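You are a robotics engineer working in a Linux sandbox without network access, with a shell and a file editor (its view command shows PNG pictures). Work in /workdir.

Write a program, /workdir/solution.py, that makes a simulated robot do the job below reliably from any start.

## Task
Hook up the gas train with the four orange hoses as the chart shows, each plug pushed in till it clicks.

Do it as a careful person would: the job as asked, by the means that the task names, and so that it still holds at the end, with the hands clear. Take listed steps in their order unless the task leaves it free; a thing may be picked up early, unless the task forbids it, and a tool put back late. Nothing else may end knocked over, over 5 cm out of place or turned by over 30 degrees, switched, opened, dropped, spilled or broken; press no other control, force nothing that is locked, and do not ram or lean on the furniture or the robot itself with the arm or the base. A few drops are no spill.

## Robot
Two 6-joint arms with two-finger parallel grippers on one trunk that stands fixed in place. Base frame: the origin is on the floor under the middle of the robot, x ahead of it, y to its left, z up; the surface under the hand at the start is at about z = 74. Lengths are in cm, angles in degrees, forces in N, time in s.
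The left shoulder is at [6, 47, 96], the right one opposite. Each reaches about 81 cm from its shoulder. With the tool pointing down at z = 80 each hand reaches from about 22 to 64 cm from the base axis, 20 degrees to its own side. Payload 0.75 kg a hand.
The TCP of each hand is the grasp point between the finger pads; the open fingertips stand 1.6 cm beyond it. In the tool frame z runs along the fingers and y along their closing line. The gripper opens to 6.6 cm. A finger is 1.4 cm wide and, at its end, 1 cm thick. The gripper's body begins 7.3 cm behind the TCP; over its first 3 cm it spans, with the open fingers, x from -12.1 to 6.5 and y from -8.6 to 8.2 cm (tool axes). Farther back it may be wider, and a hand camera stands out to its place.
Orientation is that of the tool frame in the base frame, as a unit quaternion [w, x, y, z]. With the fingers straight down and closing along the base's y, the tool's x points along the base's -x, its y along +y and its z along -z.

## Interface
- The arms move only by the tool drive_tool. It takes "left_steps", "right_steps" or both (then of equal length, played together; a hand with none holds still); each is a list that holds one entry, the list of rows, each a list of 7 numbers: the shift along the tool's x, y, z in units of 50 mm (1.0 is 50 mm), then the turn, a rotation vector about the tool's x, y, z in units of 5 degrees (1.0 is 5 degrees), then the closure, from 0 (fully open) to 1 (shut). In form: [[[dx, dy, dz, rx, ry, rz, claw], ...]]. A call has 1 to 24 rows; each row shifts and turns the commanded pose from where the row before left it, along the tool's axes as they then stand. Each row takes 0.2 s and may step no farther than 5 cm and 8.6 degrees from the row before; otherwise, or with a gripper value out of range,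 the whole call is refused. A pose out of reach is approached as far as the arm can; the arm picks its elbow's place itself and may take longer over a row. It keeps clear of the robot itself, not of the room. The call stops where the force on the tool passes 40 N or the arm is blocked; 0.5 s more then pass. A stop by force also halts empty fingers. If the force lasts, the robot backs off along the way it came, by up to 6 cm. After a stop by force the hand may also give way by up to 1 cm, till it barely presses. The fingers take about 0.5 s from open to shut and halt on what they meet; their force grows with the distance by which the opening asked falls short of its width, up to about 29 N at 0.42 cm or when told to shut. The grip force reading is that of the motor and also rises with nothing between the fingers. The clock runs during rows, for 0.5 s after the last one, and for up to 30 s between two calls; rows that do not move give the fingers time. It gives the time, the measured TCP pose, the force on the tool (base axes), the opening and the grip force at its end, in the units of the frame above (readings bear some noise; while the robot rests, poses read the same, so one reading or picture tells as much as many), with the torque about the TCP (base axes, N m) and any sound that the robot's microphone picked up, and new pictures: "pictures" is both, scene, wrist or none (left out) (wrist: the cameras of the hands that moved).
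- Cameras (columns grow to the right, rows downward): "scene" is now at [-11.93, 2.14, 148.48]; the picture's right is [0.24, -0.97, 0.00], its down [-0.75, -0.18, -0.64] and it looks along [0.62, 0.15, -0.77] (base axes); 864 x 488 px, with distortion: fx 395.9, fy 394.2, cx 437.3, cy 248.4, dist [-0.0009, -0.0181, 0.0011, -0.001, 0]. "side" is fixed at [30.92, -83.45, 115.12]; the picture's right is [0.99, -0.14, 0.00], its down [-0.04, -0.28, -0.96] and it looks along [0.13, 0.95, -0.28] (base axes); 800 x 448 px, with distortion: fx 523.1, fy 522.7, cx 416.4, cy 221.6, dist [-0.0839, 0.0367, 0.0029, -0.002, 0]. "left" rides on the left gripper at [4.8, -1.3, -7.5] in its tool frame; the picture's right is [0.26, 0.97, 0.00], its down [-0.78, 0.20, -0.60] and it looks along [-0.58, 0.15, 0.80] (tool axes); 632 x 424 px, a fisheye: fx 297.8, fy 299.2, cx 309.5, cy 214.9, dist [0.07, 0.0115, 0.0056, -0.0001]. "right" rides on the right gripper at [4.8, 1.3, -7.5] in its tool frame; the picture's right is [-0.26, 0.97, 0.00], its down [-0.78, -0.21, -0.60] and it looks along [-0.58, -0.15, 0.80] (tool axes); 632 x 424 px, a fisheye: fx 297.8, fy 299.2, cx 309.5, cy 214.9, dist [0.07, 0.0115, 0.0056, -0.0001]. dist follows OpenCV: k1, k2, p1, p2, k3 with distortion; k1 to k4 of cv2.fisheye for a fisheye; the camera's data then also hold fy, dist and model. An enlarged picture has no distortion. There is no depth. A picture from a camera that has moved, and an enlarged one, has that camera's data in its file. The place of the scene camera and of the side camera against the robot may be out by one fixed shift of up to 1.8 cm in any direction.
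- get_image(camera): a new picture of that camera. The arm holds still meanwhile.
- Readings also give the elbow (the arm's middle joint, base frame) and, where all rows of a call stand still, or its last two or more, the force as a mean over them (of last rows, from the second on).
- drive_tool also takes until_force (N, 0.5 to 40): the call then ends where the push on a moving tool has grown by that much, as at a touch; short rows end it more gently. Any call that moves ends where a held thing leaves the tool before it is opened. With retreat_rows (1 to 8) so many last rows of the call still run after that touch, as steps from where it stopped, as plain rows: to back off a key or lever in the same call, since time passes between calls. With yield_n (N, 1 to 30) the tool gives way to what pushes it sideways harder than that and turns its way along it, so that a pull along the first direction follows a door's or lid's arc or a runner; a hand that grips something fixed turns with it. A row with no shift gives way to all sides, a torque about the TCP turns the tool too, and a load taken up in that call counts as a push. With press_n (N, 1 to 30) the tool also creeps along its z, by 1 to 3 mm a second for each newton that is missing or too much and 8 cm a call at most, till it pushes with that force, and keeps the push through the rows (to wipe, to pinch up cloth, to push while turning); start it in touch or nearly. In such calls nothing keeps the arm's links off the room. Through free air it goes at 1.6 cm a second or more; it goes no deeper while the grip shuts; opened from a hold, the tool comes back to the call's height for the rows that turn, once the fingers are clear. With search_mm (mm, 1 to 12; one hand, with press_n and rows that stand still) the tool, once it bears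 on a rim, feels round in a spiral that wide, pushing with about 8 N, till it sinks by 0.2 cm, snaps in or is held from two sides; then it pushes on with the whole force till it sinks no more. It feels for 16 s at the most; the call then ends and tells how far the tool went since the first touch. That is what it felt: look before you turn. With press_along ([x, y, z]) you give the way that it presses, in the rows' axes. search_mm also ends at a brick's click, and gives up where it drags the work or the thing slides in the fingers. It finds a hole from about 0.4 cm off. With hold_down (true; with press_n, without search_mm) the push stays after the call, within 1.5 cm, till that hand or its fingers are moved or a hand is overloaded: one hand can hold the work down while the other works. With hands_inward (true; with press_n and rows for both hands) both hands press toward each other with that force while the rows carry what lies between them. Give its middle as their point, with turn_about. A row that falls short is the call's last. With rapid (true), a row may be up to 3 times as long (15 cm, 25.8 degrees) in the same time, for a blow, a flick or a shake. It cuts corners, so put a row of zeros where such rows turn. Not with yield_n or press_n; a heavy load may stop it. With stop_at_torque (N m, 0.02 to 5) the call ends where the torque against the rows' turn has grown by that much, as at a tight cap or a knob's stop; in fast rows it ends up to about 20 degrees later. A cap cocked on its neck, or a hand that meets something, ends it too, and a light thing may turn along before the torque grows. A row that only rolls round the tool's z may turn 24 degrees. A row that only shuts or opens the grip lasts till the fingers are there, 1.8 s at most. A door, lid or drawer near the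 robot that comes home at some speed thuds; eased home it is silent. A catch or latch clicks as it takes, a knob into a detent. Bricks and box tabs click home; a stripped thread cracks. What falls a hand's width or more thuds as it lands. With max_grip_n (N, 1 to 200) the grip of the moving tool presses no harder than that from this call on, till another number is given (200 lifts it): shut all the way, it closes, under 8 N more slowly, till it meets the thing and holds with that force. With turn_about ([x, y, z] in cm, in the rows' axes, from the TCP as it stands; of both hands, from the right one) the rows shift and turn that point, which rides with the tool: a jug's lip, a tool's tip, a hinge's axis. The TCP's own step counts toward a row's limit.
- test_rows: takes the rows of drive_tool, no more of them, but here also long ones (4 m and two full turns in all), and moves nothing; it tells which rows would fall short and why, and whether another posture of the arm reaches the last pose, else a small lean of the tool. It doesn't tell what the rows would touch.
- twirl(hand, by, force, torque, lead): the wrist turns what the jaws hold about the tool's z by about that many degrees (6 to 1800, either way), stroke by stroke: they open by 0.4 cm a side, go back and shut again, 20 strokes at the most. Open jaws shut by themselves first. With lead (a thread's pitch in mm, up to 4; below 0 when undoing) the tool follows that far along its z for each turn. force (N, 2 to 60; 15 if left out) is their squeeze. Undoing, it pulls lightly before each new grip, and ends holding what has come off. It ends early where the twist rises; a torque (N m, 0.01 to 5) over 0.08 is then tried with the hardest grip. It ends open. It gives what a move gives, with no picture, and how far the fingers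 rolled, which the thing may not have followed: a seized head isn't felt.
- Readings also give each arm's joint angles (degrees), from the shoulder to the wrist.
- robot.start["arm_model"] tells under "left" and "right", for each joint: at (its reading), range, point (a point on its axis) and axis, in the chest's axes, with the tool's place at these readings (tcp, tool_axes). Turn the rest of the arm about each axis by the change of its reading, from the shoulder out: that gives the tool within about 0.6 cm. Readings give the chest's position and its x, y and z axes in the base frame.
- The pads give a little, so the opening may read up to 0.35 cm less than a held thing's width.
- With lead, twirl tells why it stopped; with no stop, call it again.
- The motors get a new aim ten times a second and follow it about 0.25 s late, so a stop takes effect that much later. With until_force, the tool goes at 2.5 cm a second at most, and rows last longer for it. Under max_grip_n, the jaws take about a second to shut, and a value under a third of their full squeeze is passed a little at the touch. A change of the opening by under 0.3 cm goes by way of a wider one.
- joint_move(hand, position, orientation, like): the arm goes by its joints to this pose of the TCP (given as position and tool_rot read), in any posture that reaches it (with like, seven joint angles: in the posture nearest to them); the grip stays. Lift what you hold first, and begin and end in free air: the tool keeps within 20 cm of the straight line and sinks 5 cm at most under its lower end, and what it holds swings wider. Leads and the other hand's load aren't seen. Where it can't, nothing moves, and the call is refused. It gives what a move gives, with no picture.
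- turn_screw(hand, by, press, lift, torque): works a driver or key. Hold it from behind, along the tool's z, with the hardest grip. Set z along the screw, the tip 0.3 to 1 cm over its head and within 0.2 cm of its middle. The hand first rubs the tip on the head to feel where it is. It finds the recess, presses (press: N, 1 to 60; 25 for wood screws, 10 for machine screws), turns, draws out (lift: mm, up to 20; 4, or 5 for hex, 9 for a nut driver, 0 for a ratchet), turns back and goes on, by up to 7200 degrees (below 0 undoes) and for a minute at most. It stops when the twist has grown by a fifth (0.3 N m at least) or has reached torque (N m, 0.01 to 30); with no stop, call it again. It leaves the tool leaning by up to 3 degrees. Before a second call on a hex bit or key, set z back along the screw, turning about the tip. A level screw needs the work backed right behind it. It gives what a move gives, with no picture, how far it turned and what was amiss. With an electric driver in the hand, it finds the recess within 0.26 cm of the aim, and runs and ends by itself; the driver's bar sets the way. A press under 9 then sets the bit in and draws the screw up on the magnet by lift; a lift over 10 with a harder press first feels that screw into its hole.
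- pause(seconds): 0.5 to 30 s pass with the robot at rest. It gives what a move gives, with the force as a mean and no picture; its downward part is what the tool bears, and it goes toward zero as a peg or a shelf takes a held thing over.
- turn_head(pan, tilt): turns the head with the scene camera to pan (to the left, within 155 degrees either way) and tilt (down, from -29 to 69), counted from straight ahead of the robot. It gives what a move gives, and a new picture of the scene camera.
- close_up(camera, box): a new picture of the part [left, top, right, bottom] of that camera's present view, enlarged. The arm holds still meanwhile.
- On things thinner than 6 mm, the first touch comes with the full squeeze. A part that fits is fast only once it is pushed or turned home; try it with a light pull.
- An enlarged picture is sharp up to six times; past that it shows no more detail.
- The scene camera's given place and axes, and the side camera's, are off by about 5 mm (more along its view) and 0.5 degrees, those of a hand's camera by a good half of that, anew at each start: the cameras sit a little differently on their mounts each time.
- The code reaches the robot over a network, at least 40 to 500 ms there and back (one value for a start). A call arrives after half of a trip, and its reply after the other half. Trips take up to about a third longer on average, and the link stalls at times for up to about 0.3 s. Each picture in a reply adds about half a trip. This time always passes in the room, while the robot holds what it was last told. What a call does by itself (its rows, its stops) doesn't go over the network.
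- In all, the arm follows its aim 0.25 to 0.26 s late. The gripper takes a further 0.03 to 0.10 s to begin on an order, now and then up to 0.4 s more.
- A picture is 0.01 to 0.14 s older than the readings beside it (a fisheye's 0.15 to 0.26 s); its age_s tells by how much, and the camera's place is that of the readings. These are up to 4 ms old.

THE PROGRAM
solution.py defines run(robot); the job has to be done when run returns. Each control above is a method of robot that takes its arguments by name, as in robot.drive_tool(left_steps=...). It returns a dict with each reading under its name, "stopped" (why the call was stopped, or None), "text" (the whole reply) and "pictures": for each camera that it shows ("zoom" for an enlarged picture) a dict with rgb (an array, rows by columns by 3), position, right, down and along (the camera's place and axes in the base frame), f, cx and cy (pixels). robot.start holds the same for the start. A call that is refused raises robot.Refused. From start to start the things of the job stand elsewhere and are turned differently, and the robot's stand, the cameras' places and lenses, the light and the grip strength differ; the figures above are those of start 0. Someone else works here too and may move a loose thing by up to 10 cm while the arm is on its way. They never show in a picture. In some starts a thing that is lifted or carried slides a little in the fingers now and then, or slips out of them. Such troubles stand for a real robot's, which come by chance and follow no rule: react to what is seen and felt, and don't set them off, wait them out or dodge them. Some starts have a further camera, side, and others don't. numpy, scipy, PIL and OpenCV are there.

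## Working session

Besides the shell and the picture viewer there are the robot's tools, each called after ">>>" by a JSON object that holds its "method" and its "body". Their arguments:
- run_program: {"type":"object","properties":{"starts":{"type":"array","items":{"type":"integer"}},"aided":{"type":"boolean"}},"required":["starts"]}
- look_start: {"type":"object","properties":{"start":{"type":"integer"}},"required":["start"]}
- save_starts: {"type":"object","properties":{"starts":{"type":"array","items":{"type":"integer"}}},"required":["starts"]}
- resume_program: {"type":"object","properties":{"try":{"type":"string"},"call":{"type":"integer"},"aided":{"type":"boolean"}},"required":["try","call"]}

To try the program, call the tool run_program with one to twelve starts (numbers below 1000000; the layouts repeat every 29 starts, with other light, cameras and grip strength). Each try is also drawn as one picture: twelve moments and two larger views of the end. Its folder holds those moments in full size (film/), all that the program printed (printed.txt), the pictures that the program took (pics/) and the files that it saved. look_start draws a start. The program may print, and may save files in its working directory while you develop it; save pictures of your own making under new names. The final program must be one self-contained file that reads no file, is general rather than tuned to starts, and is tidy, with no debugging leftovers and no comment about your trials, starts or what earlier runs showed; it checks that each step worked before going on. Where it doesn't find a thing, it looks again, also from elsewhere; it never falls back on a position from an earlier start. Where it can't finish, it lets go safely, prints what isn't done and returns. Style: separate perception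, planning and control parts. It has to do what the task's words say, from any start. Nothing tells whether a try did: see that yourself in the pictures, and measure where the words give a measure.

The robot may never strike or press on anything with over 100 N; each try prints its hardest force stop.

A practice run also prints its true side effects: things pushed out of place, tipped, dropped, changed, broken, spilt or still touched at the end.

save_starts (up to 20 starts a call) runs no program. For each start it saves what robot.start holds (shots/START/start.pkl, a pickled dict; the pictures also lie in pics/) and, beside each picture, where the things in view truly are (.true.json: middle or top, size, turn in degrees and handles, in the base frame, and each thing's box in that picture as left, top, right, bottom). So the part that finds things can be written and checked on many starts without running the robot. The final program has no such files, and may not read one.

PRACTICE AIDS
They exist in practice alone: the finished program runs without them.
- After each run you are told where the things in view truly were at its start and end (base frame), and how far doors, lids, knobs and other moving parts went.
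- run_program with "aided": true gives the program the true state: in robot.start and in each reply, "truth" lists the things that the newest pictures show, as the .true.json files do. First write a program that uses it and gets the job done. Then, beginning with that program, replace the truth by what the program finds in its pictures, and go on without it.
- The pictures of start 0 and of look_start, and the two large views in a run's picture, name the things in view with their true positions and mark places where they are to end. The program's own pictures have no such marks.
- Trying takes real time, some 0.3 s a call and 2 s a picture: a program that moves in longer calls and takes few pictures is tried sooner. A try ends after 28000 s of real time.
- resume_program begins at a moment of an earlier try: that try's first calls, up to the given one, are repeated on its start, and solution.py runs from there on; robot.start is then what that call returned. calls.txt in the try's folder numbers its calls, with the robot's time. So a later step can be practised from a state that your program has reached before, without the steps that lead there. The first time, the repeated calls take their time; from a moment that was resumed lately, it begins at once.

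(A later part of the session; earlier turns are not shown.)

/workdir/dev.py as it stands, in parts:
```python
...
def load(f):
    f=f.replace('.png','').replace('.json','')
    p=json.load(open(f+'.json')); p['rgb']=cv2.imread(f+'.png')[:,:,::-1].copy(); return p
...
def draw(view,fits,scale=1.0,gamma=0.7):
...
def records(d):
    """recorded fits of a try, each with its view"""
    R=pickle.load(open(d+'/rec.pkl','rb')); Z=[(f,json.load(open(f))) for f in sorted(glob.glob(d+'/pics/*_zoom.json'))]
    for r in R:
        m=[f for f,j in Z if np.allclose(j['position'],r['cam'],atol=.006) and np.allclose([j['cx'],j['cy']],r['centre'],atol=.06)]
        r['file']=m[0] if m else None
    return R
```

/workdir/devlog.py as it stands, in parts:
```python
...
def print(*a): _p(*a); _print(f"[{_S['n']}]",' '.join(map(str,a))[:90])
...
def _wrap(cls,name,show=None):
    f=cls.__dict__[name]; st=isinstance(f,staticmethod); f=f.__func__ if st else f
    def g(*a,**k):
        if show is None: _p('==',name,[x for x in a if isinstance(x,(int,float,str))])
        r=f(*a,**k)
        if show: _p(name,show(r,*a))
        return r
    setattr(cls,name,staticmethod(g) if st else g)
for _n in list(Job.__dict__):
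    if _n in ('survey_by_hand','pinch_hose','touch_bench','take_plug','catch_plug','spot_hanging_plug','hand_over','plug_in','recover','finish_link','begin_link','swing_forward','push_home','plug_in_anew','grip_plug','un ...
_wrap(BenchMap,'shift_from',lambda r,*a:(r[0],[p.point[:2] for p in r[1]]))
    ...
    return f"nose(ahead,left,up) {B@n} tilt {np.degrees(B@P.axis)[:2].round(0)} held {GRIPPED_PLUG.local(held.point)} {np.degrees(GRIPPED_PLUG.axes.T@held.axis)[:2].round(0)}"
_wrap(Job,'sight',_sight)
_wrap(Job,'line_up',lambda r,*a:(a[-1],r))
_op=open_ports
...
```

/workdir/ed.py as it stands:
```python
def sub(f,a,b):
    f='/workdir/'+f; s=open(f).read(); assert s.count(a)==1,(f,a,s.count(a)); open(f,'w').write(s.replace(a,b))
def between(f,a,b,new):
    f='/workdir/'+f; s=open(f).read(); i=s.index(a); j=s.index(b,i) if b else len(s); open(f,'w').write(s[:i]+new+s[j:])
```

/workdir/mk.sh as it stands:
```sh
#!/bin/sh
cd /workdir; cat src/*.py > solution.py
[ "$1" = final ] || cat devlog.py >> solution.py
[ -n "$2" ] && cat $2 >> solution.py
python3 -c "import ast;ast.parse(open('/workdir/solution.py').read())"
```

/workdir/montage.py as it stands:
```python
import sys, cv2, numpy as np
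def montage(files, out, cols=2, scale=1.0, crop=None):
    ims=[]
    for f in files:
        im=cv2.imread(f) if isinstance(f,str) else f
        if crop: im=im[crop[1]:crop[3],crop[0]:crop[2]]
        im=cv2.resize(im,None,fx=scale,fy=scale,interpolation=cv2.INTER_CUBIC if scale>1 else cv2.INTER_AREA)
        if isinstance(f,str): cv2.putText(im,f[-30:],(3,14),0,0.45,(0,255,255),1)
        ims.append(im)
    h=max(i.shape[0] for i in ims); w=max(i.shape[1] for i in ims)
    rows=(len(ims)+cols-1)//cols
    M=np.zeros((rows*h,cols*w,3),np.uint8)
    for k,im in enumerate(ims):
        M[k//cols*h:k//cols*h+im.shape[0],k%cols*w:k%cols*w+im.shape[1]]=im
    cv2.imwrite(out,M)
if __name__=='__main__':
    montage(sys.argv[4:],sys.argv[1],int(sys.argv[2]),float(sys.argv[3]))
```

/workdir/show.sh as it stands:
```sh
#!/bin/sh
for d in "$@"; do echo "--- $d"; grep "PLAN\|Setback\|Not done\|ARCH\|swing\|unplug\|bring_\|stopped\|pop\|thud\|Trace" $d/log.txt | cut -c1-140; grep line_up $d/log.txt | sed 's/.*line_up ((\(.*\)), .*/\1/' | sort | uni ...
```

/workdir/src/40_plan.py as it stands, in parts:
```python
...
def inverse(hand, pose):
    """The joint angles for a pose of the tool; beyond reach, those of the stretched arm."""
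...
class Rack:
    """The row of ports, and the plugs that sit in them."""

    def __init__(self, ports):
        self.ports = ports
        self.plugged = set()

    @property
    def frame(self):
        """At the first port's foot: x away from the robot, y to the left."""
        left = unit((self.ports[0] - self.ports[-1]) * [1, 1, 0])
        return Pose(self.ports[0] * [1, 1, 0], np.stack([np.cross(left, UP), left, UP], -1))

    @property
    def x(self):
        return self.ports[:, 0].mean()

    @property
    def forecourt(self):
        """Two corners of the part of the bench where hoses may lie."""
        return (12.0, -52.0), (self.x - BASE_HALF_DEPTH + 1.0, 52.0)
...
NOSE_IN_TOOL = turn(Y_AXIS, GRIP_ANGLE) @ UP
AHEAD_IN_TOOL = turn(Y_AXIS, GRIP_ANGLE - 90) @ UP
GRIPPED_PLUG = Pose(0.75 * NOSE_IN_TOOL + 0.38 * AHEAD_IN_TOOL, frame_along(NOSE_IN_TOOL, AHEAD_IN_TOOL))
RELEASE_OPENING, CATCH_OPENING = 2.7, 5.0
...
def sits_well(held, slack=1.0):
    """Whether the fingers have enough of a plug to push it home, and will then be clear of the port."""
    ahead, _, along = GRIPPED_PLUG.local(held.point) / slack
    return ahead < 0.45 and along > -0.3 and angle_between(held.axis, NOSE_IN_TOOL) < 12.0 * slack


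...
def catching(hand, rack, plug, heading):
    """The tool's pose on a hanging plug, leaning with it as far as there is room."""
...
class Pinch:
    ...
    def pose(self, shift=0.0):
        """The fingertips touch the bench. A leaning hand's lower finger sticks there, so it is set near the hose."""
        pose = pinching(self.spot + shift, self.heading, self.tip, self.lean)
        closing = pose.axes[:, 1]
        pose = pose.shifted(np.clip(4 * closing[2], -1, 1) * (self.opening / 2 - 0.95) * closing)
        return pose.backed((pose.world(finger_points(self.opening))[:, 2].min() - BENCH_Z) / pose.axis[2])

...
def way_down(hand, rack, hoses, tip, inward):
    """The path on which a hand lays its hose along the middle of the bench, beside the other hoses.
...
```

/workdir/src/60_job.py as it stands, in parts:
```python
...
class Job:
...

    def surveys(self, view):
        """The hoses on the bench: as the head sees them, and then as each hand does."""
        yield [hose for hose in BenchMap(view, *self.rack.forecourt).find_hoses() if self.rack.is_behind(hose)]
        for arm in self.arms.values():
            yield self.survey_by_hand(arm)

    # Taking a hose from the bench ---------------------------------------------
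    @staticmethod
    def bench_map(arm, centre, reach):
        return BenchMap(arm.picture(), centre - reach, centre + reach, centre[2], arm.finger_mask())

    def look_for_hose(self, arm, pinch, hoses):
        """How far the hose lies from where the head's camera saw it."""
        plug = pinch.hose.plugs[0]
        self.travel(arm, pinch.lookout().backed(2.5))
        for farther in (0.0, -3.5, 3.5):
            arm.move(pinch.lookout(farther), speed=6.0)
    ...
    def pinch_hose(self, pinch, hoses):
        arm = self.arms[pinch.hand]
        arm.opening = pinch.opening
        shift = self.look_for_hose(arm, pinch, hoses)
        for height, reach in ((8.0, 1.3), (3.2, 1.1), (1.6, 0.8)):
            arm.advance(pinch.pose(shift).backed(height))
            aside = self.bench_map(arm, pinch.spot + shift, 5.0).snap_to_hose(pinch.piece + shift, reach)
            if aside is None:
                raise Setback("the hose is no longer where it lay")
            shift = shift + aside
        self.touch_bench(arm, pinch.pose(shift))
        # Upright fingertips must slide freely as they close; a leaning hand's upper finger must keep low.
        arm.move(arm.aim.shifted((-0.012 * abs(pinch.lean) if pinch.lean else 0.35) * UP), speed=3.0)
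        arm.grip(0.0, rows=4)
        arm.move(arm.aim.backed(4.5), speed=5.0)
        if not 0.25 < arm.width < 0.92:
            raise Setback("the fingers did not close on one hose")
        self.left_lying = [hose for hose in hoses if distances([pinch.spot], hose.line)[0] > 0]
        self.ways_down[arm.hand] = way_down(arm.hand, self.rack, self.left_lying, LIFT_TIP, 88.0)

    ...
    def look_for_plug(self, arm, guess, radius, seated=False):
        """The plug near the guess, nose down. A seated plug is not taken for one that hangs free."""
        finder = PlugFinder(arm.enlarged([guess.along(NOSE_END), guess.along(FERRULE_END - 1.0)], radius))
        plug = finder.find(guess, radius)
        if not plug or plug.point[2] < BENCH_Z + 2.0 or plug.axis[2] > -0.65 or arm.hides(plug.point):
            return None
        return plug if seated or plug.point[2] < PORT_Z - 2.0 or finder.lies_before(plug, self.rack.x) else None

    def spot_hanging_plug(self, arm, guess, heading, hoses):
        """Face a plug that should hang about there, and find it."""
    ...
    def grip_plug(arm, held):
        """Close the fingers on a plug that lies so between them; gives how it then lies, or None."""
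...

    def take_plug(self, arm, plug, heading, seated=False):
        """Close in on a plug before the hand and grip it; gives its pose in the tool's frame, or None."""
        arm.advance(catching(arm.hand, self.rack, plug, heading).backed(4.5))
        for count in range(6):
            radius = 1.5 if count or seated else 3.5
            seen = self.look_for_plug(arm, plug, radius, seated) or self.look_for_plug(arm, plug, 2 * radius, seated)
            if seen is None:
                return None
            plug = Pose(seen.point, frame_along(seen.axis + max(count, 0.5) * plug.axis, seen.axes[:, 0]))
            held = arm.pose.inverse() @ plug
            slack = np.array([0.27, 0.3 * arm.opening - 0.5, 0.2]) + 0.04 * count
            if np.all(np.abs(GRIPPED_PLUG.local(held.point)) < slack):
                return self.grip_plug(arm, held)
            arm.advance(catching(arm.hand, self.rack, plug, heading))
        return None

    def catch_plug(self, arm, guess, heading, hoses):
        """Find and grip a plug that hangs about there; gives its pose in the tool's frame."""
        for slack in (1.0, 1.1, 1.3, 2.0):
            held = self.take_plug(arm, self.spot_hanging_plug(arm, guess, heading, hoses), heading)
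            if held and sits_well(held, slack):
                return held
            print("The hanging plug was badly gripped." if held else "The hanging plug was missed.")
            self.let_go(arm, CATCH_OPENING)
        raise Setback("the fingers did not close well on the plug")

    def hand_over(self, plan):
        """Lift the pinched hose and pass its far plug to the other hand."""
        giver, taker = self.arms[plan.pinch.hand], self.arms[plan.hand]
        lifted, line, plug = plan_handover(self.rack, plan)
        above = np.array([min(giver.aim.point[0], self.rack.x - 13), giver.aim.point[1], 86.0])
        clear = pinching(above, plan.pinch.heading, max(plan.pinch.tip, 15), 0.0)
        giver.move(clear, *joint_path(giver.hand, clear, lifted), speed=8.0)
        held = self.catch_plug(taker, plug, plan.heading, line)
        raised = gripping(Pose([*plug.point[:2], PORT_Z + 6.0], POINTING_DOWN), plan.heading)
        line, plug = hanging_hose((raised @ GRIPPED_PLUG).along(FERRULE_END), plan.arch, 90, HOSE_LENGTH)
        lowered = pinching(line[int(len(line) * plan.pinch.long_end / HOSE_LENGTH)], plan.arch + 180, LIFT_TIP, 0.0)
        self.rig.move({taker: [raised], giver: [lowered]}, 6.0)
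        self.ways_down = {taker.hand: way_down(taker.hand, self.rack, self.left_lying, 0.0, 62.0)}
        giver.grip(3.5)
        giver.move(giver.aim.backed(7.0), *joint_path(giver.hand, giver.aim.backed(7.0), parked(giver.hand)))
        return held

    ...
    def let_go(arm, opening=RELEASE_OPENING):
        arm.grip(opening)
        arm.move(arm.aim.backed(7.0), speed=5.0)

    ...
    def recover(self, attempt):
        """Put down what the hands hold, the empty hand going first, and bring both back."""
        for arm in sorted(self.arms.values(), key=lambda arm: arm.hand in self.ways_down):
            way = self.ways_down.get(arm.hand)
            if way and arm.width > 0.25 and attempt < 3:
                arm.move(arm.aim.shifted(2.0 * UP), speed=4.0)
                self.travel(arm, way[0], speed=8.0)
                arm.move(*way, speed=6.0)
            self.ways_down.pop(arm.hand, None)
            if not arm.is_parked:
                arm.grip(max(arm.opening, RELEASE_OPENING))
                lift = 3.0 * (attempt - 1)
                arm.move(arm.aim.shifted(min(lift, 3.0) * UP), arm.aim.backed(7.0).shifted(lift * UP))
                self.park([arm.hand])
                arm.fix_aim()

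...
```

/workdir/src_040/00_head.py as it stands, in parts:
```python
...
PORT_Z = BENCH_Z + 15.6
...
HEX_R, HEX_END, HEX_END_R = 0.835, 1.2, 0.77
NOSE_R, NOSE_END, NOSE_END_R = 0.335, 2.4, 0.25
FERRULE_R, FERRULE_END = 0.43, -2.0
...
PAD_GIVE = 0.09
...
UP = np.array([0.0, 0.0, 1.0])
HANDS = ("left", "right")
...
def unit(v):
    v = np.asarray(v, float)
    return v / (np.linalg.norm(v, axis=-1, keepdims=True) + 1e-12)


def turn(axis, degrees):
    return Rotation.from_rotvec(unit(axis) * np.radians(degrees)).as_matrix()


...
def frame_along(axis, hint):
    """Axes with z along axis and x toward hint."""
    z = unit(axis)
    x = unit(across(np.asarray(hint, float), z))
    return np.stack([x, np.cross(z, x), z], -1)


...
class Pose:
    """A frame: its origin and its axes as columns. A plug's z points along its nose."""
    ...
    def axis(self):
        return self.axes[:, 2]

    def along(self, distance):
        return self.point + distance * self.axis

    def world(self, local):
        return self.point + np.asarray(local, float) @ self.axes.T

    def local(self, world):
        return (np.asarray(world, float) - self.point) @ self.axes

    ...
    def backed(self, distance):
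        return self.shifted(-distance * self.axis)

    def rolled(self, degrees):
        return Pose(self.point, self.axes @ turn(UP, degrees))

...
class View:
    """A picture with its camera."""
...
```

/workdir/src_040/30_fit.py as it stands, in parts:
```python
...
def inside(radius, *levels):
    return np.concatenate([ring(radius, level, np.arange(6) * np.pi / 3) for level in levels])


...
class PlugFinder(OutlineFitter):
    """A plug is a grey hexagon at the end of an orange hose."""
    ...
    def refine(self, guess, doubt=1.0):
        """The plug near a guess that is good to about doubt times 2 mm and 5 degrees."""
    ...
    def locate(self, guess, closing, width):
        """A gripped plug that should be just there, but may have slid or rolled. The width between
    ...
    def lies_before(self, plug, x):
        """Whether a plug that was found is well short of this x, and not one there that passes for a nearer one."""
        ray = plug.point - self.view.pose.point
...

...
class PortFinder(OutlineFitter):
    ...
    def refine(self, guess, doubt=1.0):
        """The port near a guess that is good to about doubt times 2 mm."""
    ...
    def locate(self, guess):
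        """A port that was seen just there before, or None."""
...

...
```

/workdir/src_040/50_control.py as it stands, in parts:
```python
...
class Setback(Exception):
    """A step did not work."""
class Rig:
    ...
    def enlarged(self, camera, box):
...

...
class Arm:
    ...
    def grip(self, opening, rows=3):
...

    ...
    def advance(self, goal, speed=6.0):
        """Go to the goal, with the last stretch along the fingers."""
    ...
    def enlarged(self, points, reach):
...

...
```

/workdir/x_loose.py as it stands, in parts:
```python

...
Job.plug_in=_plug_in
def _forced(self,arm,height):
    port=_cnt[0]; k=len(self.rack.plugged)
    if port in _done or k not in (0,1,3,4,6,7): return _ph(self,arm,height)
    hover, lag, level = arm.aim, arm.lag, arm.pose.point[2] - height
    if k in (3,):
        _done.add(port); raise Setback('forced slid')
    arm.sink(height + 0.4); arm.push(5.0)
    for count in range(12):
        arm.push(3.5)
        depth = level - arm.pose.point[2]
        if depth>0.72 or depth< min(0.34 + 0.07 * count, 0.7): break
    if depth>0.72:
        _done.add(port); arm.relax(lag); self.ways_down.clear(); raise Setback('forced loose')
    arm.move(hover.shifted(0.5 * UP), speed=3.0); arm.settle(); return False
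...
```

```bash
cd /workdir && cat > t_tl.py <<'EOF'
from dev import *
def tool(r,h):
    p,q,w=r['tools'][h]; return Pose(p,Rotation.from_quat(np.roll(q,-1)).as_matrix())
R=records('runs/041_start217'); out=[]
for r in R:
    if r['fn']=='locate' and r['cls']=='PlugFinder' and r['n'] in (278,285,295,335,351,765,770,778,812):
        h=min(HANDS,key=lambda h:np.linalg.norm(np.array(r['tools'][h][0])-r['guess'][0]))
        F=PlugFinder(View(load(r['file']))); G=Pose(*r['guess']); ray=unit(G.point-F.view.pose.point); T=GRIPPED_PLUG.inverse()@tool(r,h).inverse(); closing=r['args'][0]
        def d(f): return np.r_[(T@f).point,np.degrees((T@f).axis[:2]),f.score,np.ptp(f.world(inside(HEX_R,0.0))@closing)-PAD_GIVE-r['args'][1]]
        print(r['n'],'run',d(Pose(*r['res'])))
        fits=[]
        for t in (-25,25):
            for roll in (0,30):
                for s in (0,0.5):
                    g=Pose(G.point+s*ray,turn(closing,t)@G.axes).rolled(roll); f=F.refine(g,2.0); fits.append(f); print('   ',t,roll,s,d(f))
        b=max(fits,key=lambda f:f.score); im=draw(F.view,[(plug_outline,b)]); k=520/max(im.shape[:2]); out.append(cv2.resize(im,None,fx=k,fy=k,interpolation=cv2.INTER_AREA))
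montage(out,'v/a.png',4,0.9)
EOF
rm -f v/a.png; python3 t_tl.py | head -45
```

```text
278 run [-0.91  0.13 -0.05 -2.1  -2.46  0.54  0.09]
    -25 0 0 [-0.44  0.05  0.02 29.99 -7.76  0.5   0.15]
    -25 0 0.5 [-0.42  0.05  0.03 28.32 -7.49  0.5   0.15]
    -25 30 0 [ -0.81   0.04  -0.    34.85 -10.33   0.52   0.09]
    -25 30 0.5 [ -0.83   0.06   0.05  36.71 -11.04   0.55   0.12]
    25 0 0 [ -0.54   0.06   0.02 -20.19   1.15   0.56   0.21]
    25 0 0.5 [ -0.53   0.06   0.02 -20.16   1.1    0.56   0.21]
    25 30 0 [ -0.57   0.15   0.01 -24.44  -0.79   0.58   0.03]
    25 30 0.5 [ -0.83   0.09   0.02 -13.19   0.31   0.5    0.17]
285 run [-1.01  0.11 -0.02  0.3  -2.92  0.53  0.08]
    -25 0 0 [ -0.68  -0.02   0.04  30.23 -10.6    0.42   0.1 ]
    -25 0 0.5 [-1.04  0.07  0.1  31.67 -7.62  0.46  0.12]
    -25 30 0 [ -0.7   -0.01   0.05  29.72 -10.76   0.41   0.11]
    -25 30 0.5 [-0.44  0.    0.08 -0.42 -2.71  0.52  0.21]
    25 0 0 [-0.86  0.1   0.02 -1.21 -3.43  0.52  0.07]
    25 0 0.5 [-1.    0.12 -0.02  0.04 -3.21  0.52  0.07]
    25 30 0 [-0.49  0.01  0.01 -7.49 -1.54  0.49  0.21]
    25 30 0.5 [-0.5   0.02  0.01 -7.36 -1.52  0.5   0.21]
295 run [-0.99  0.12 -0.   -0.11 -2.79  0.53  0.08]
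    -25 0 0 [-0.76 -0.02  0.06 32.72 -9.69  0.38  0.13]
    -25 0 0.5 [-0.98  0.08  0.12 30.18 -7.4   0.46  0.13]
    -25 30 0 [-0.75 -0.02  0.06 32.63 -9.67  0.38  0.13]
    -25 30 0.5 [-0.43  0.02  0.1  -0.59 -2.78  0.52  0.21]
    25 0 0 [-1.    0.12 -0.    0.02 -2.81  0.53  0.08]
    25 0 0.5 [-0.48  0.03  0.03 -7.59 -1.48  0.49  0.21]
    25 30 0 [-0.55  0.03  0.03 -4.55 -1.87  0.48  0.2 ]
    25 30 0.5 [-0.57  0.03  0.03 -5.18 -1.71  0.48  0.2 ]
335 run [-0.91 -0.02  0.05 -1.48 -2.37  0.51  0.08]
    -25 0 0 [-0.52 -0.12  0.02  6.46 -2.92  0.5   0.21]
    -25 0 0.5 [-0.61 -0.11  0.05  9.96 -3.23  0.51  0.2 ]
    -25 30 0 [-0.4  -0.13  0.01  2.41 -2.35  0.49  0.22]
    -25 30 0.5 [-0.61 -0.11  0.05  9.99 -3.49  0.52  0.21]
    25 0 0 [ -0.92   0.01   0.16 -19.04  -0.09   0.5    0.06]
    25 0 0.5 [ -0.92   0.01   0.16 -19.    -0.09   0.5    0.06]
    25 30 0 [-0.44 -0.13  0.03 -0.02 -1.94  0.49  0.22]
    25 30 0.5 [-0.37 -0.14  0.03 -1.26 -1.82  0.49  0.22]
351 run [-0.78  0.12  0.   -4.02 -1.86  0.55 -0.  ]
    -25 0 0 [-0.73  0.11  0.01 -3.64 -1.97  0.55  0.01]
    -25 0 0.5 [-0.72  0.11  0.01 -3.75 -2.21  0.54  0.01]
    -25 30 0 [-0.66  0.06  0.02 -5.99  0.61  0.5   0.21]
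    -25 30 0.5 [-0.66  0.06  0.02 -6.16  0.63  0.5   0.21]
    25 0 0 [ -0.58   0.06   0.02 -19.5    1.67   0.53   0.21]
    25 0 0.5 [ -0.58   0.06   0.02 -19.45   1.66   0.53   0.21]
    25 30 0 [ -0.57   0.05   0.03 -19.28   1.64   0.53   0.21]
    25 30 0.5 [ -0.57   0.06   0.03 -19.31   1.64   0.53   0.21]
```

```bash
cd /workdir && cat > /tmp/e3.py <<'EOF'
import sys; sys.path.insert(0,'/workdir')
from ed import *
sub('src/40_plan.py','0.75 * NOSE_IN_TOOL + 0.38 * AHEAD_IN_TOOL','0.75 * NOSE_IN_TOOL + 0.25 * AHEAD_IN_TOOL')
sub('src/40_plan.py','return ahead < 0.45 and along','return -0.55 < ahead < 0.4 and along')
between('src/60_job.py','    @staticmethod\n    def grip_plug(','    def hand_over(','''    def take_plug(self, arm, plug, heading, seated=False):
        """Close in on a plug before the hand and grip it; gives its pose in the tool's frame, or None."""
        arm.advance(catching(arm.hand, self.rack, plug, heading).backed(4.5))
        for count in range(6):
            radius = 1.5 if count or seated else 3.5
            seen = self.look_for_plug(arm, plug, radius, seated) or self.look_for_plug(arm, plug, 2 * radius, seated)
            if seen is None:
                return None
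            axis = seen.axis + (0.0 if seated else max(count, 0.5)) * plug.axis
            plug = Pose(seen.point, frame_along(axis, seen.axes[:, 0]))
            held = arm.pose.inverse() @ plug
            slack = np.array([0.27, 0.3 * arm.opening - 0.5, 0.2]) + 0.04 * count + 0.08 * seated
            if np.all(np.abs(GRIPPED_PLUG.local(held.point)) < slack):
                arm.grip(0.0, rows=5)
                axes = frame_along(held.axis * [1, 0, 1] + NOSE_IN_TOOL, held.axes[:, 0])
                return Pose(held.point * [1, 0, 1], axes) if 1.1 < arm.width < 1.85 else None
            arm.advance(catching(arm.hand, self.rack, plug, heading))
        return None

    @staticmethod
    def inspect_grip(arm, held):
        """How a plug that should lie so in the fingers is seen to lie."""
        plug = arm.pose @ held
        view = arm.enlarged([plug.along(FERRULE_END - 0.3), plug.along(NOSE_END)], 1.5)
        seen = PlugFinder(view).locate(plug, arm.pose.axes[:, 1], arm.width)
        if not seen:
            return held
        seen = arm.pose.inverse() @ seen
        return Pose(seen.point, frame_along(seen.axis + held.axis, seen.axes[:, 0]))

    def catch_plug(self, arm, guess, heading, hoses):
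        """Find and grip a plug that hangs about there; gives its pose in the tool's frame."""
        for slack in (1.0, 1.1, 1.3, 2.0):
            held = self.take_plug(arm, self.spot_hanging_plug(arm, guess, heading, hoses), heading)
            if held and sits_well(held := self.inspect_grip(arm, held), slack):
                return held
            print("The hanging plug was badly gripped." if held else "The hanging plug was missed.")
            self.let_go(arm, CATCH_OPENING)
        raise Setback("the fingers did not close well on the plug")

''')
sub('src/60_job.py','''        """The plug near the guess, nose down. A seated plug is not taken for one that hangs free."""
''','''        """The plug near the guess, nose down. A seated plug is not taken for one that hangs free,
        and since its nose is hidden, little is made of how it seems to lean."""
''')
sub('src/60_job.py','''        return plug if seated or plug.point[2] < PORT_Z - 2.0 or finder.lies_before(plug, self.rack.x) else None
''','''        if seated:
            return Pose(plug.point, frame_along(plug.axis - 3 * UP, plug.axes[:, 0]))
        return plug if plug.point[2] < PORT_Z - 2.0 or finder.lies_before(plug, self.rack.x) else None
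''')
sub('src/60_job.py','''        if not 0.25 < arm.width < 0.92:
            raise Setback("the fingers did not close on one hose")''','''        if not max(0.48 - 0.05 * len(self.failed_pinches), 0.25) < arm.width < 0.92:
            raise Setback("the fingers did not close well on one hose")''')
sub('src/60_job.py','''        held = self.catch_plug(taker, plug, plan.heading, line)
''','''        self.ways_down[taker.hand] = way_down(taker.hand, self.rack, self.left_lying, 0.0, 62.0)
        held = self.catch_plug(taker, plug, plan.heading, line)
''')
sub('src/60_job.py','''        self.ways_down = {taker.hand: way_down(taker.hand, self.rack, self.left_lying, 0.0, 62.0)}
''','''        del self.ways_down[giver.hand]
''')
sub('src/60_job.py','''        """Put down what the hands hold, the empty hand going first, and bring both back."""
        for arm in sorted(self.arms.values(), key=lambda arm: arm.hand in self.ways_down):
            way = self.ways_down.get(arm.hand)
            if way and arm.width > 0.25 and attempt < 3:
''','''        """Bring both hands back. The one that has held a hose longest goes last, and first puts it down."""
        carrier = next((hand for hand in self.ways_down if self.arms[hand].is_holding), None)
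        for arm in sorted(self.arms.values(), key=lambda arm: arm.hand == carrier):
            if arm.hand == carrier and attempt < 3:
                way = self.ways_down[carrier]
''')
sub('src/50_control.py','''    @property
    def is_parked(self):''','''    @property
    def is_holding(self):
        return self.opening == 0.0 and self.width > 0.25

    @property
    def is_parked(self):''')
sub('devlog.py',"'grip_plug',","")
sub('devlog.py',"_wrap(Job,'sight',_sight)","""_wrap(Job,'sight',_sight)
_wrap(Job,'inspect_grip',lambda r,arm,h:f"before {GRIPPED_PLUG.local(h.point)} after {GRIPPED_PLUG.local(r.point)} {np.degrees(GRIPPED_PLUG.axes.T@r.axis)[:2].round(0)} w{arm.width}")""")
EOF
python3 /tmp/e3.py && sed -i 's/k not in (0,1,3,4,6,7)/k not in (0,3)/; s/if k in (3,):/if k in (9,):/' x_loose.py && ./mk.sh dev x_loose.py && grep -n "def recover" -A20 src/60_job.py
```

```text
395:    def recover(self, attempt):
396-        """Bring both hands back. The one that has held a hose longest goes last, and first puts it down."""
397-        carrier = next((hand for hand in self.ways_down if self.arms[hand].is_holding), None)
398-        for arm in sorted(self.arms.values(), key=lambda arm: arm.hand == carrier):
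399-            if arm.hand == carrier and attempt < 3:
400-                way = self.ways_down[carrier]
401-                arm.move(arm.aim.shifted(2.0 * UP), speed=4.0)
402-                self.travel(arm, way[0], speed=8.0)
403-                arm.move(*way, speed=6.0)
404-            self.ways_down.pop(arm.hand, None)
405-            if not arm.is_parked:
406-                arm.grip(max(arm.opening, RELEASE_OPENING))
407-                lift = 3.0 * (attempt - 1)
408-                arm.move(arm.aim.shifted(min(lift, 3.0) * UP), arm.aim.backed(7.0).shifted(lift * UP))
409-                self.park([arm.hand])
410-                arm.fix_aim()
411-
412-    def open_links(self):
413-        return [link for link in LINKS if not (self.rack and self.rack.plugged >= set(link))]
414-
415-    def next_step(self):
```

>>> {"method": "run_program", "body": {"starts": [245,217,252,216]}}

```text
start 245: the program ran to its end; ended at 1033 s after 463 calls; force stops 0; side effects: none; picture: runs/042_start245/film.png
truly, at the start (base frame, cm): orange hose middle [43.5, 12.6, 74.4]; hose plug middle [42.1, 28.1, 74.7], turned -175.0 degrees; hose plug middle [44.9, -2.8, 74.7], turned -175.0 degrees; orange hose middle [40.8, 4.8, 74.4]; hose plug middle [41.1, 20.3, 74.7], turned 179.0 degrees; hose plug middle [40.5, -10.7, 74.7], turned 179.0 degrees; orange hose middle [33.9, 3.6, 74.4]; hose plug middle [31.1, 18.9, 74.7], turned -168.0 degrees; hose plug middle [36.5, -11.6, 74.7], turned -170.0 degrees; orange hose middle [31.3, -6.7, 74.4]; hose plug middle [26.7, 8.1, 74.7], turned -157.0 degrees; hose plug middle [33.7, -21.9, 74.7], turned -177.0 degrees
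truly, at the end (base frame, cm): orange hose middle [52.1, -15.0, 98.9]; hose plug middle [52.5, -11.0, 90.8], turned 42.0 degrees; hose plug middle [52.6, -20.0, 90.8], turned 117.0 degrees; orange hose middle [52.4, 19.2, 98.7]; hose plug middle [52.5, 26.0, 90.8], turned -113.0 degrees; hose plug middle [52.5, 13.0, 90.8], turned -41.0 degrees; orange hose middle [51.9, -3.6, 99.1]; hose plug middle [52.5, 1.1, 90.9], turned 38.0 degrees; hose plug middle [52.5, -7.0, 90.8], turned -72.0 degrees; orange hose middle [52.4, 10.6, 98.8]; hose plug middle [52.5, 17.0, 90.9], turned -122.0 degrees; hose plug middle [52.5, 5.0, 90.8], turned -11.0 degrees; ampoule case middle [38.5, 47.0, 74.9], turned -10.0 degrees; brown mailer right inner wall middle [39.7, 56.4, 74.1], turned to 0.0 degrees (shut 90.0, open 0.0); brown mailer right wall top middle [39.7, 59.5, 74.1], turned to 0.0 degrees (shut 90.0, open 0.0); brown mailer right front ear middle [31.6, 63.7, 74.1], turned to -0.0 degrees (shut 90.0, open 0.0)
truly, parts that move: brown mailer right inner wall turns from 90 (shut) to 0 (open) degrees: 0 at the start, 0 to 0 on the way, 0 at the end; brown mailer right wall top turns from 90 (shut) to 0 (open) degrees: 0 at the start, 0 to 0 on the way, 0 at the end; brown mailer right front ear turns from 90 (shut) to 0 (open) degrees: -0 at the start, -0 to -0 on the way, -0 at the end; brown mailer right outer wall turns from 90 (shut) to 0 (open) degrees: -0 at the start, -0 to -0 on the way, -0 at the end
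[52] Setback: forced loose
[231] Setback: forced loose

start 217: the program ran to its end; ended at 1076 s after 487 calls; force stops 0; side effects: none; picture: runs/042_start217/film.png
truly, at the start (base frame, cm): orange hose middle [43.5, -4.2, 74.4]; hose plug middle [43.0, 11.3, 74.7], turned -178.0 degrees; hose plug middle [44.0, -19.7, 74.7], turned -178.0 degrees; orange hose middle [40.4, 6.3, 74.4]; hose plug middle [42.3, 21.7, 74.7], turned 173.0 degrees; hose plug middle [38.6, -9.1, 74.7], turned 173.0 degrees; orange hose middle [36.7, -3.9, 74.4]; hose plug middle [37.8, 11.6, 74.7], turned 172.0 degrees; hose plug middle [37.5, -19.3, 74.7], turned -174.0 degrees; orange hose middle [33.3, -21.1, 74.4]; hose plug middle [29.5, -6.1, 74.7], turned -167.0 degrees; hose plug middle [37.4, -36.0, 74.7], turned -166.0 degrees; ampoule case middle [38.5, 37.0, 74.9], turned -10.0 degrees; new cartridge middle [60.0, -60.0, 77.0], turned -90.0 degrees
truly, at the end (base frame, cm): orange hose middle [52.1, -12.5, 98.9]; hose plug middle [52.4, -9.0, 90.8], turned 37.0 degrees; hose plug middle [52.6, -17.0, 90.8], turned 102.0 degrees; orange hose middle [52.0, 1.2, 98.8]; hose plug middle [52.5, 7.0, 90.8], turned 81.0 degrees; hose plug middle [52.5, -5.0, 90.8], turned -26.0 degrees; orange hose middle [52.1, 9.7, 98.7]; hose plug middle [52.5, 16.0, 90.8], turned 60.0 degrees; hose plug middle [52.5, 3.0, 90.8], turned 111.0 degrees; orange hose middle [51.9, -25.5, 99.0]; hose plug middle [52.5, -21.0, 90.8], turned 85.0 degrees; hose plug middle [52.5, -30.0, 90.8], turned 1.0 degrees; ampoule case middle [38.5, 37.0, 74.9], turned -10.0 degrees; brown mailer right front ear middle [31.6, 53.6, 74.1], turned to -0.0 degrees (shut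 90.0, open 0.0); brown mailer right inner wall middle [39.8, 46.3, 74.1], turned to 0.0 degrees (shut 90.0, open 0.0); brown mailer right wall top middle [39.8, 49.5, 74.1], turned to 0.0 degrees (shut 90.0, open 0.0)
truly, parts that move: brown mailer right front ear turns from 90 (shut) to 0 (open) degrees: -0 at the start, -0 to -0 on the way, -0 at the end; brown mailer right inner wall turns from 90 (shut) to 0 (open) degrees: 0 at the start, 0 to 0 on the way, 0 at the end; brown mailer right wall top turns from 90 (shut) to 0 (open) degrees: 0 at the start, 0 to 0 on the way, 0 at the end; brown mailer right back ear turns from 90 (shut) to 0 (open) degrees: 0 at the start, 0 to 0 on the way, 0 at the end; brown mailer right outer wall turns from 90 (shut) to 0 (open) degrees: -0 at the start, -0 to -0 on the way, -0 at the end
[52] Setback: forced loose
[225] Setback: forced loose

start 252: the program ran to its end; ended at 1253 s after 532 calls; force stops 0; side effects: none; picture: runs/042_start252/film.png
truly, at the start (base frame, cm): orange hose middle [40.7, 12.8, 74.4]; hose plug middle [40.2, 28.3, 74.7], turned 179.0 degrees; hose plug middle [41.9, -2.7, 74.7], turned -175.0 degrees; orange hose middle [37.3, 1.2, 74.4]; hose plug middle [35.8, 16.6, 74.7], turned -174.0 degrees; hose plug middle [39.0, -14.2, 74.7], turned -174.0 degrees; orange hose middle [32.3, 12.9, 74.4]; hose plug middle [32.5, 28.4, 74.7], turned 179.0 degrees; hose plug middle [32.2, -2.6, 74.7], turned 179.0 degrees; orange hose middle [25.9, -9.6, 74.4]; hose plug middle [24.9, 5.8, 74.7], turned -176.0 degrees; hose plug middle [26.9, -25.1, 74.7], turned -176.0 degrees
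truly, at the end (base frame, cm): orange hose middle [46.7, 19.8, 98.6]; hose plug middle [47.5, 26.0, 90.8], turned -1.0 degrees; hose plug middle [47.5, 13.0, 90.8], turned 108.0 degrees; orange hose middle [47.1, -2.5, 99.1]; hose plug middle [47.5, 1.1, 90.8], turned 65.0 degrees; hose plug middle [47.5, -7.1, 90.8], turned -34.0 degrees; orange hose middle [47.8, 12.1, 98.7]; hose plug middle [47.4, 17.0, 90.8], turned -1.0 degrees; hose plug middle [47.6, 5.0, 90.8], turned 137.0 degrees; orange hose middle [47.1, -15.7, 99.1]; hose plug middle [47.5, -11.0, 90.9], turned 60.0 degrees; hose plug middle [47.5, -20.1, 90.9], turned -1.0 degrees; ampoule case middle [33.5, 47.0, 74.9], turned -10.0 degrees; brown mailer right inner wall middle [34.7, 56.3, 74.1], turned to 0.0 degrees (shut 90.0, open 0.0); brown mailer right wall top middle [34.7, 59.5, 74.1], turned to 0.0 degrees (shut 90.0, open 0.0); brown mailer right front ear middle [26.6, 63.6, 74.1], turned to -0.0 degrees (shut 90.0, open 0.0)
truly, parts that move: brown mailer right inner wall turns from 90 (shut) to 0 (open) degrees: 0 at the start, 0 to 0 on the way, 0 at the end; brown mailer right wall top turns from 90 (shut) to 0 (open) degrees: 0 at the start, 0 to 0 on the way, 0 at the end; brown mailer right front ear turns from 90 (shut) to 0 (open) degrees: -0 at the start, -0 to -0 on the way, -0 at the end
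[32] The hanging plug was badly gripped.
[65] Setback: forced loose
[256] Setback: forced loose
[338] The hanging plug was missed.

start 216: the program ran to its end; ended at 1146 s after 547 calls; force stops 0; side effects: none; picture: runs/042_start216/film.png
truly, at the start (base frame, cm): orange hose middle [43.5, 12.6, 74.4]; hose plug middle [42.1, 28.0, 74.7], turned -175.0 degrees; hose plug middle [44.9, -2.8, 74.7], turned -175.0 degrees; orange hose middle [40.8, 4.8, 74.4]; hose plug middle [41.1, 20.3, 74.7], turned 179.0 degrees; hose plug middle [40.5, -10.7, 74.7], turned 179.0 degrees; orange hose middle [33.9, 3.6, 74.4]; hose plug middle [31.1, 18.9, 74.7], turned -169.0 degrees; hose plug middle [36.5, -11.6, 74.7], turned -170.0 degrees; orange hose middle [31.3, -6.7, 74.4]; hose plug middle [26.7, 8.0, 74.7], turned -158.0 degrees; hose plug middle [33.7, -21.9, 74.7], turned -177.0 degrees; ampoule case middle [38.5, 47.0, 74.9], turned -10.0 degrees
truly, at the end (base frame, cm): orange hose middle [52.2, -15.2, 98.9]; hose plug middle [52.5, -11.0, 90.8], turned 65.0 degrees; hose plug middle [52.6, -20.0, 90.8], turned 120.0 degrees; orange hose middle [52.2, 19.2, 98.6]; hose plug middle [52.5, 26.0, 90.9], turned -102.0 degrees; hose plug middle [52.4, 13.0, 90.8], turned -38.0 degrees; orange hose middle [52.0, 10.8, 98.8]; hose plug middle [52.5, 17.0, 90.9], turned 1.0 degrees; hose plug middle [52.5, 5.0, 90.8], turned -100.0 degrees; orange hose middle [52.2, -3.6, 98.9]; hose plug middle [52.5, 1.0, 90.8], turned -118.0 degrees; hose plug middle [52.4, -7.0, 90.8], turned -41.0 degrees; ampoule case middle [38.5, 47.0, 74.9], turned -10.0 degrees; brown mailer right inner wall middle [39.8, 56.3, 74.1], turned to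 0.0 degrees (shut 90.0, open 0.0); brown mailer right wall top middle [39.8, 59.5, 74.1], turned to 0.0 degrees (shut 90.0, open 0.0); brown mailer right front ear middle [31.6, 63.6, 74.1], turned to -0.0 degrees (shut 90.0, open 0.0)
truly, parts that move: brown mailer right inner wall turns from 90 (shut) to 0 (open) degrees: 0 at the start, 0 to 0 on the way, 0 at the end; brown mailer right wall top turns from 90 (shut) to 0 (open) degrees: 0 at the start, 0 to 0 on the way, 0 at the end; brown mailer right front ear turns from 90 (shut) to 0 (open) degrees: -0 at the start, -0 to -0 on the way, -0 at the end; brown mailer right outer wall turns from 90 (shut) to 0 (open) degrees: -0 at the start, -0 to -0 on the way, -0 at the end
[62] Setback: forced loose
[296] Setback: forced loose
```

```bash
cd /workdir; ./show.sh runs/042* | grep -v "PLAN\|ARCH"; grep -h inspect_grip runs/042*/log.txt | cut -c13-; python3 t_held.py 042 | grep -v "^03\|^040\|^041"; ./mk.sh dev
```

```text
--- runs/042_start216
[ 62   132s] Setback: forced loose
[226   474s] == swing_forward [1, 'left', 25, -5]
[296   636s] Setback: forced loose
      1 0.0, 0.0;     10 0.22, 0.0;      5 0.44, 0.0;
--- runs/042_start217
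[ 52   120s] Setback: forced loose
[225   502s] Setback: forced loose
[434   956s] == swing_forward [7, 'right', -40, 5]
     10 0.22, 0.0;      2 0.44, 0.0;
--- runs/042_start245
[ 52   118s] Setback: forced loose
[ 97   209s] == swing_forward [4, 'left', 5, -25]
[231   529s] Setback: forced loose
     10 0.22, 0.0;
--- runs/042_start252
[ 65   163s] Setback: forced loose
[256   601s] Setback: forced loose
[380   901s] == swing_forward [7, 'right', -30, 0]
      1 0.0, 0.0;     10 0.22, 0.0;      1 0.44, 0.0;
 inspect_grip before [ 0.06  0.   -0.15] after [-0.06  0.07 -0.22] [-3. -0.] w1.59
 inspect_grip before [-0.31  0.   -0.  ] after [-0.28  0.25  0.07] [-2.  2.] w1.6
 inspect_grip before [0.05 0.   0.02] after [0.06 0.07 0.04] [-1.  1.] w1.56
 inspect_grip before [-0.17  0.    0.08] after [-0.24  0.05  0.07] [-4. -1.] w1.6
 inspect_grip before [0.09 0.   0.02] after [ 0.02  0.09 -0.07] [-1.  0.] w1.56
 inspect_grip before [-0.31  0.   -0.2 ] after [-0.34  0.03 -0.14] [-2.  1.] w1.5
 inspect_grip before [ 0.06  0.   -0.26] after [-0.15  0.23 -0.26] [-2. -0.] w1.5
 inspect_grip before [-0.05  0.    0.12] after [-0.09  0.2  -0.  ] [-0.  0.] w1.4
 inspect_grip before [-0.21  0.    0.03] after [-0.13  0.08 -0.07] [2. 0.] w1.57
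 inspect_grip before [-0.07  0.    0.12] after [-0.4   0.16  0.03] [3. 1.] w1.51
 inspect_grip before [ 0.08  0.   -0.02] after [0.02 0.12 0.03] [-3. -0.] w1.58
 inspect_grip before [-0.18  0.    0.05] after [-0.29  0.15 -0.02] [0. 0.] w1.59
 inspect_grip before [ 0.03  0.   -0.11] after [-0.27  0.12 -0.11] [5. 1.] w1.57
 inspect_grip before [-0.12  0.   -0.04] after [-0.26  0.1  -0.07] [2. 0.] w1.56
 inspect_grip before [-0.16  0.    0.11] after [-0.21  0.14  0.01] [8. 1.] w1.57
 inspect_grip before [-0.14  0.    0.  ] after [-0.22  0.09  0.01] [ 1. -0.] w1.55
 inspect_grip before [ 0.28  0.   -0.22] after [ 0.4   0.08 -0.23] [ 7. -1.] w1.51
 inspect_grip before [ 0.04  0.   -0.11] after [-0.02  0.02 -0.06] [-0.  0.] w1.56
 inspect_grip before [-0.12  0.    0.05] after [-0.2   0.16 -0.06] [-3.  1.] w1.54
 inspect_grip before [ 0.01  0.   -0.24] after [-0.06  0.16 -0.3 ] [ 1. -0.] w1.58
 inspect_grip before [-0.04  0.    0.22] after [0.17 0.12 0.21] [0. 0.] w1.55
 inspect_grip before [-0.01  0.   -0.  ] after [ 0.11  0.08 -0.07] [-5.  0.] w1.4
 inspect_grip before [ 0.    0.   -0.08] after [-0.15 -0.03 -0.2 ] [-0.  1.] w1.49
 inspect_grip before [-0.04  0.    0.04] after [-0.05  0.    0.06] [0. 0.] w1.59
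 inspect_grip before [ 0.15  0.   -0.27] after [ 0.13  0.1  -0.35] [-1.  0.] w1.55
 inspect_grip before [ 0.14  0.   -0.14] after [-0.02  0.07 -0.07] [1. 0.] w1.6
 inspect_grip before [-0.15  0.    0.1 ] after [-0.33 -0.01 -0.05] [ 3. -0.] w1.45
 inspect_grip before [-0.    0.   -0.05] after [-0.05  0.08 -0.04] [1. 1.] w1.58
 inspect_grip before [-0.1   0.    0.22] after [ 0.33 -0.07  0.13] [-1. -0.] w1.5
 inspect_grip before [-0.09  0.   -0.04] after [ 0.01  0.05 -0.11] [-4.  2.] w1.59
 inspect_grip before [0.09 0.   0.11] after [-0.47 -0.04  0.  ] [-3. -1.] w1.42
 inspect_grip before [-0.24  0.   -0.01] after [-0.31  0.17 -0.1 ] [1. 1.] w1.56
 inspect_grip before [ 0.26  0.   -0.07] after [ 0.25 -0.07 -0.08] [-5.  0.] w1.43Traceback (most recent call last):
  File "/workdir/t_held.py", line 9, in <module>
    if '== plug_in' in l: new=True; port=int(re.search(r'plug_in \[(\d)',l)[1])
                                             ~~~~~~~~~~~~~~~~~~~~~~~~~~~~~~^^^
TypeError: 'NoneType' object is not subscriptable
```

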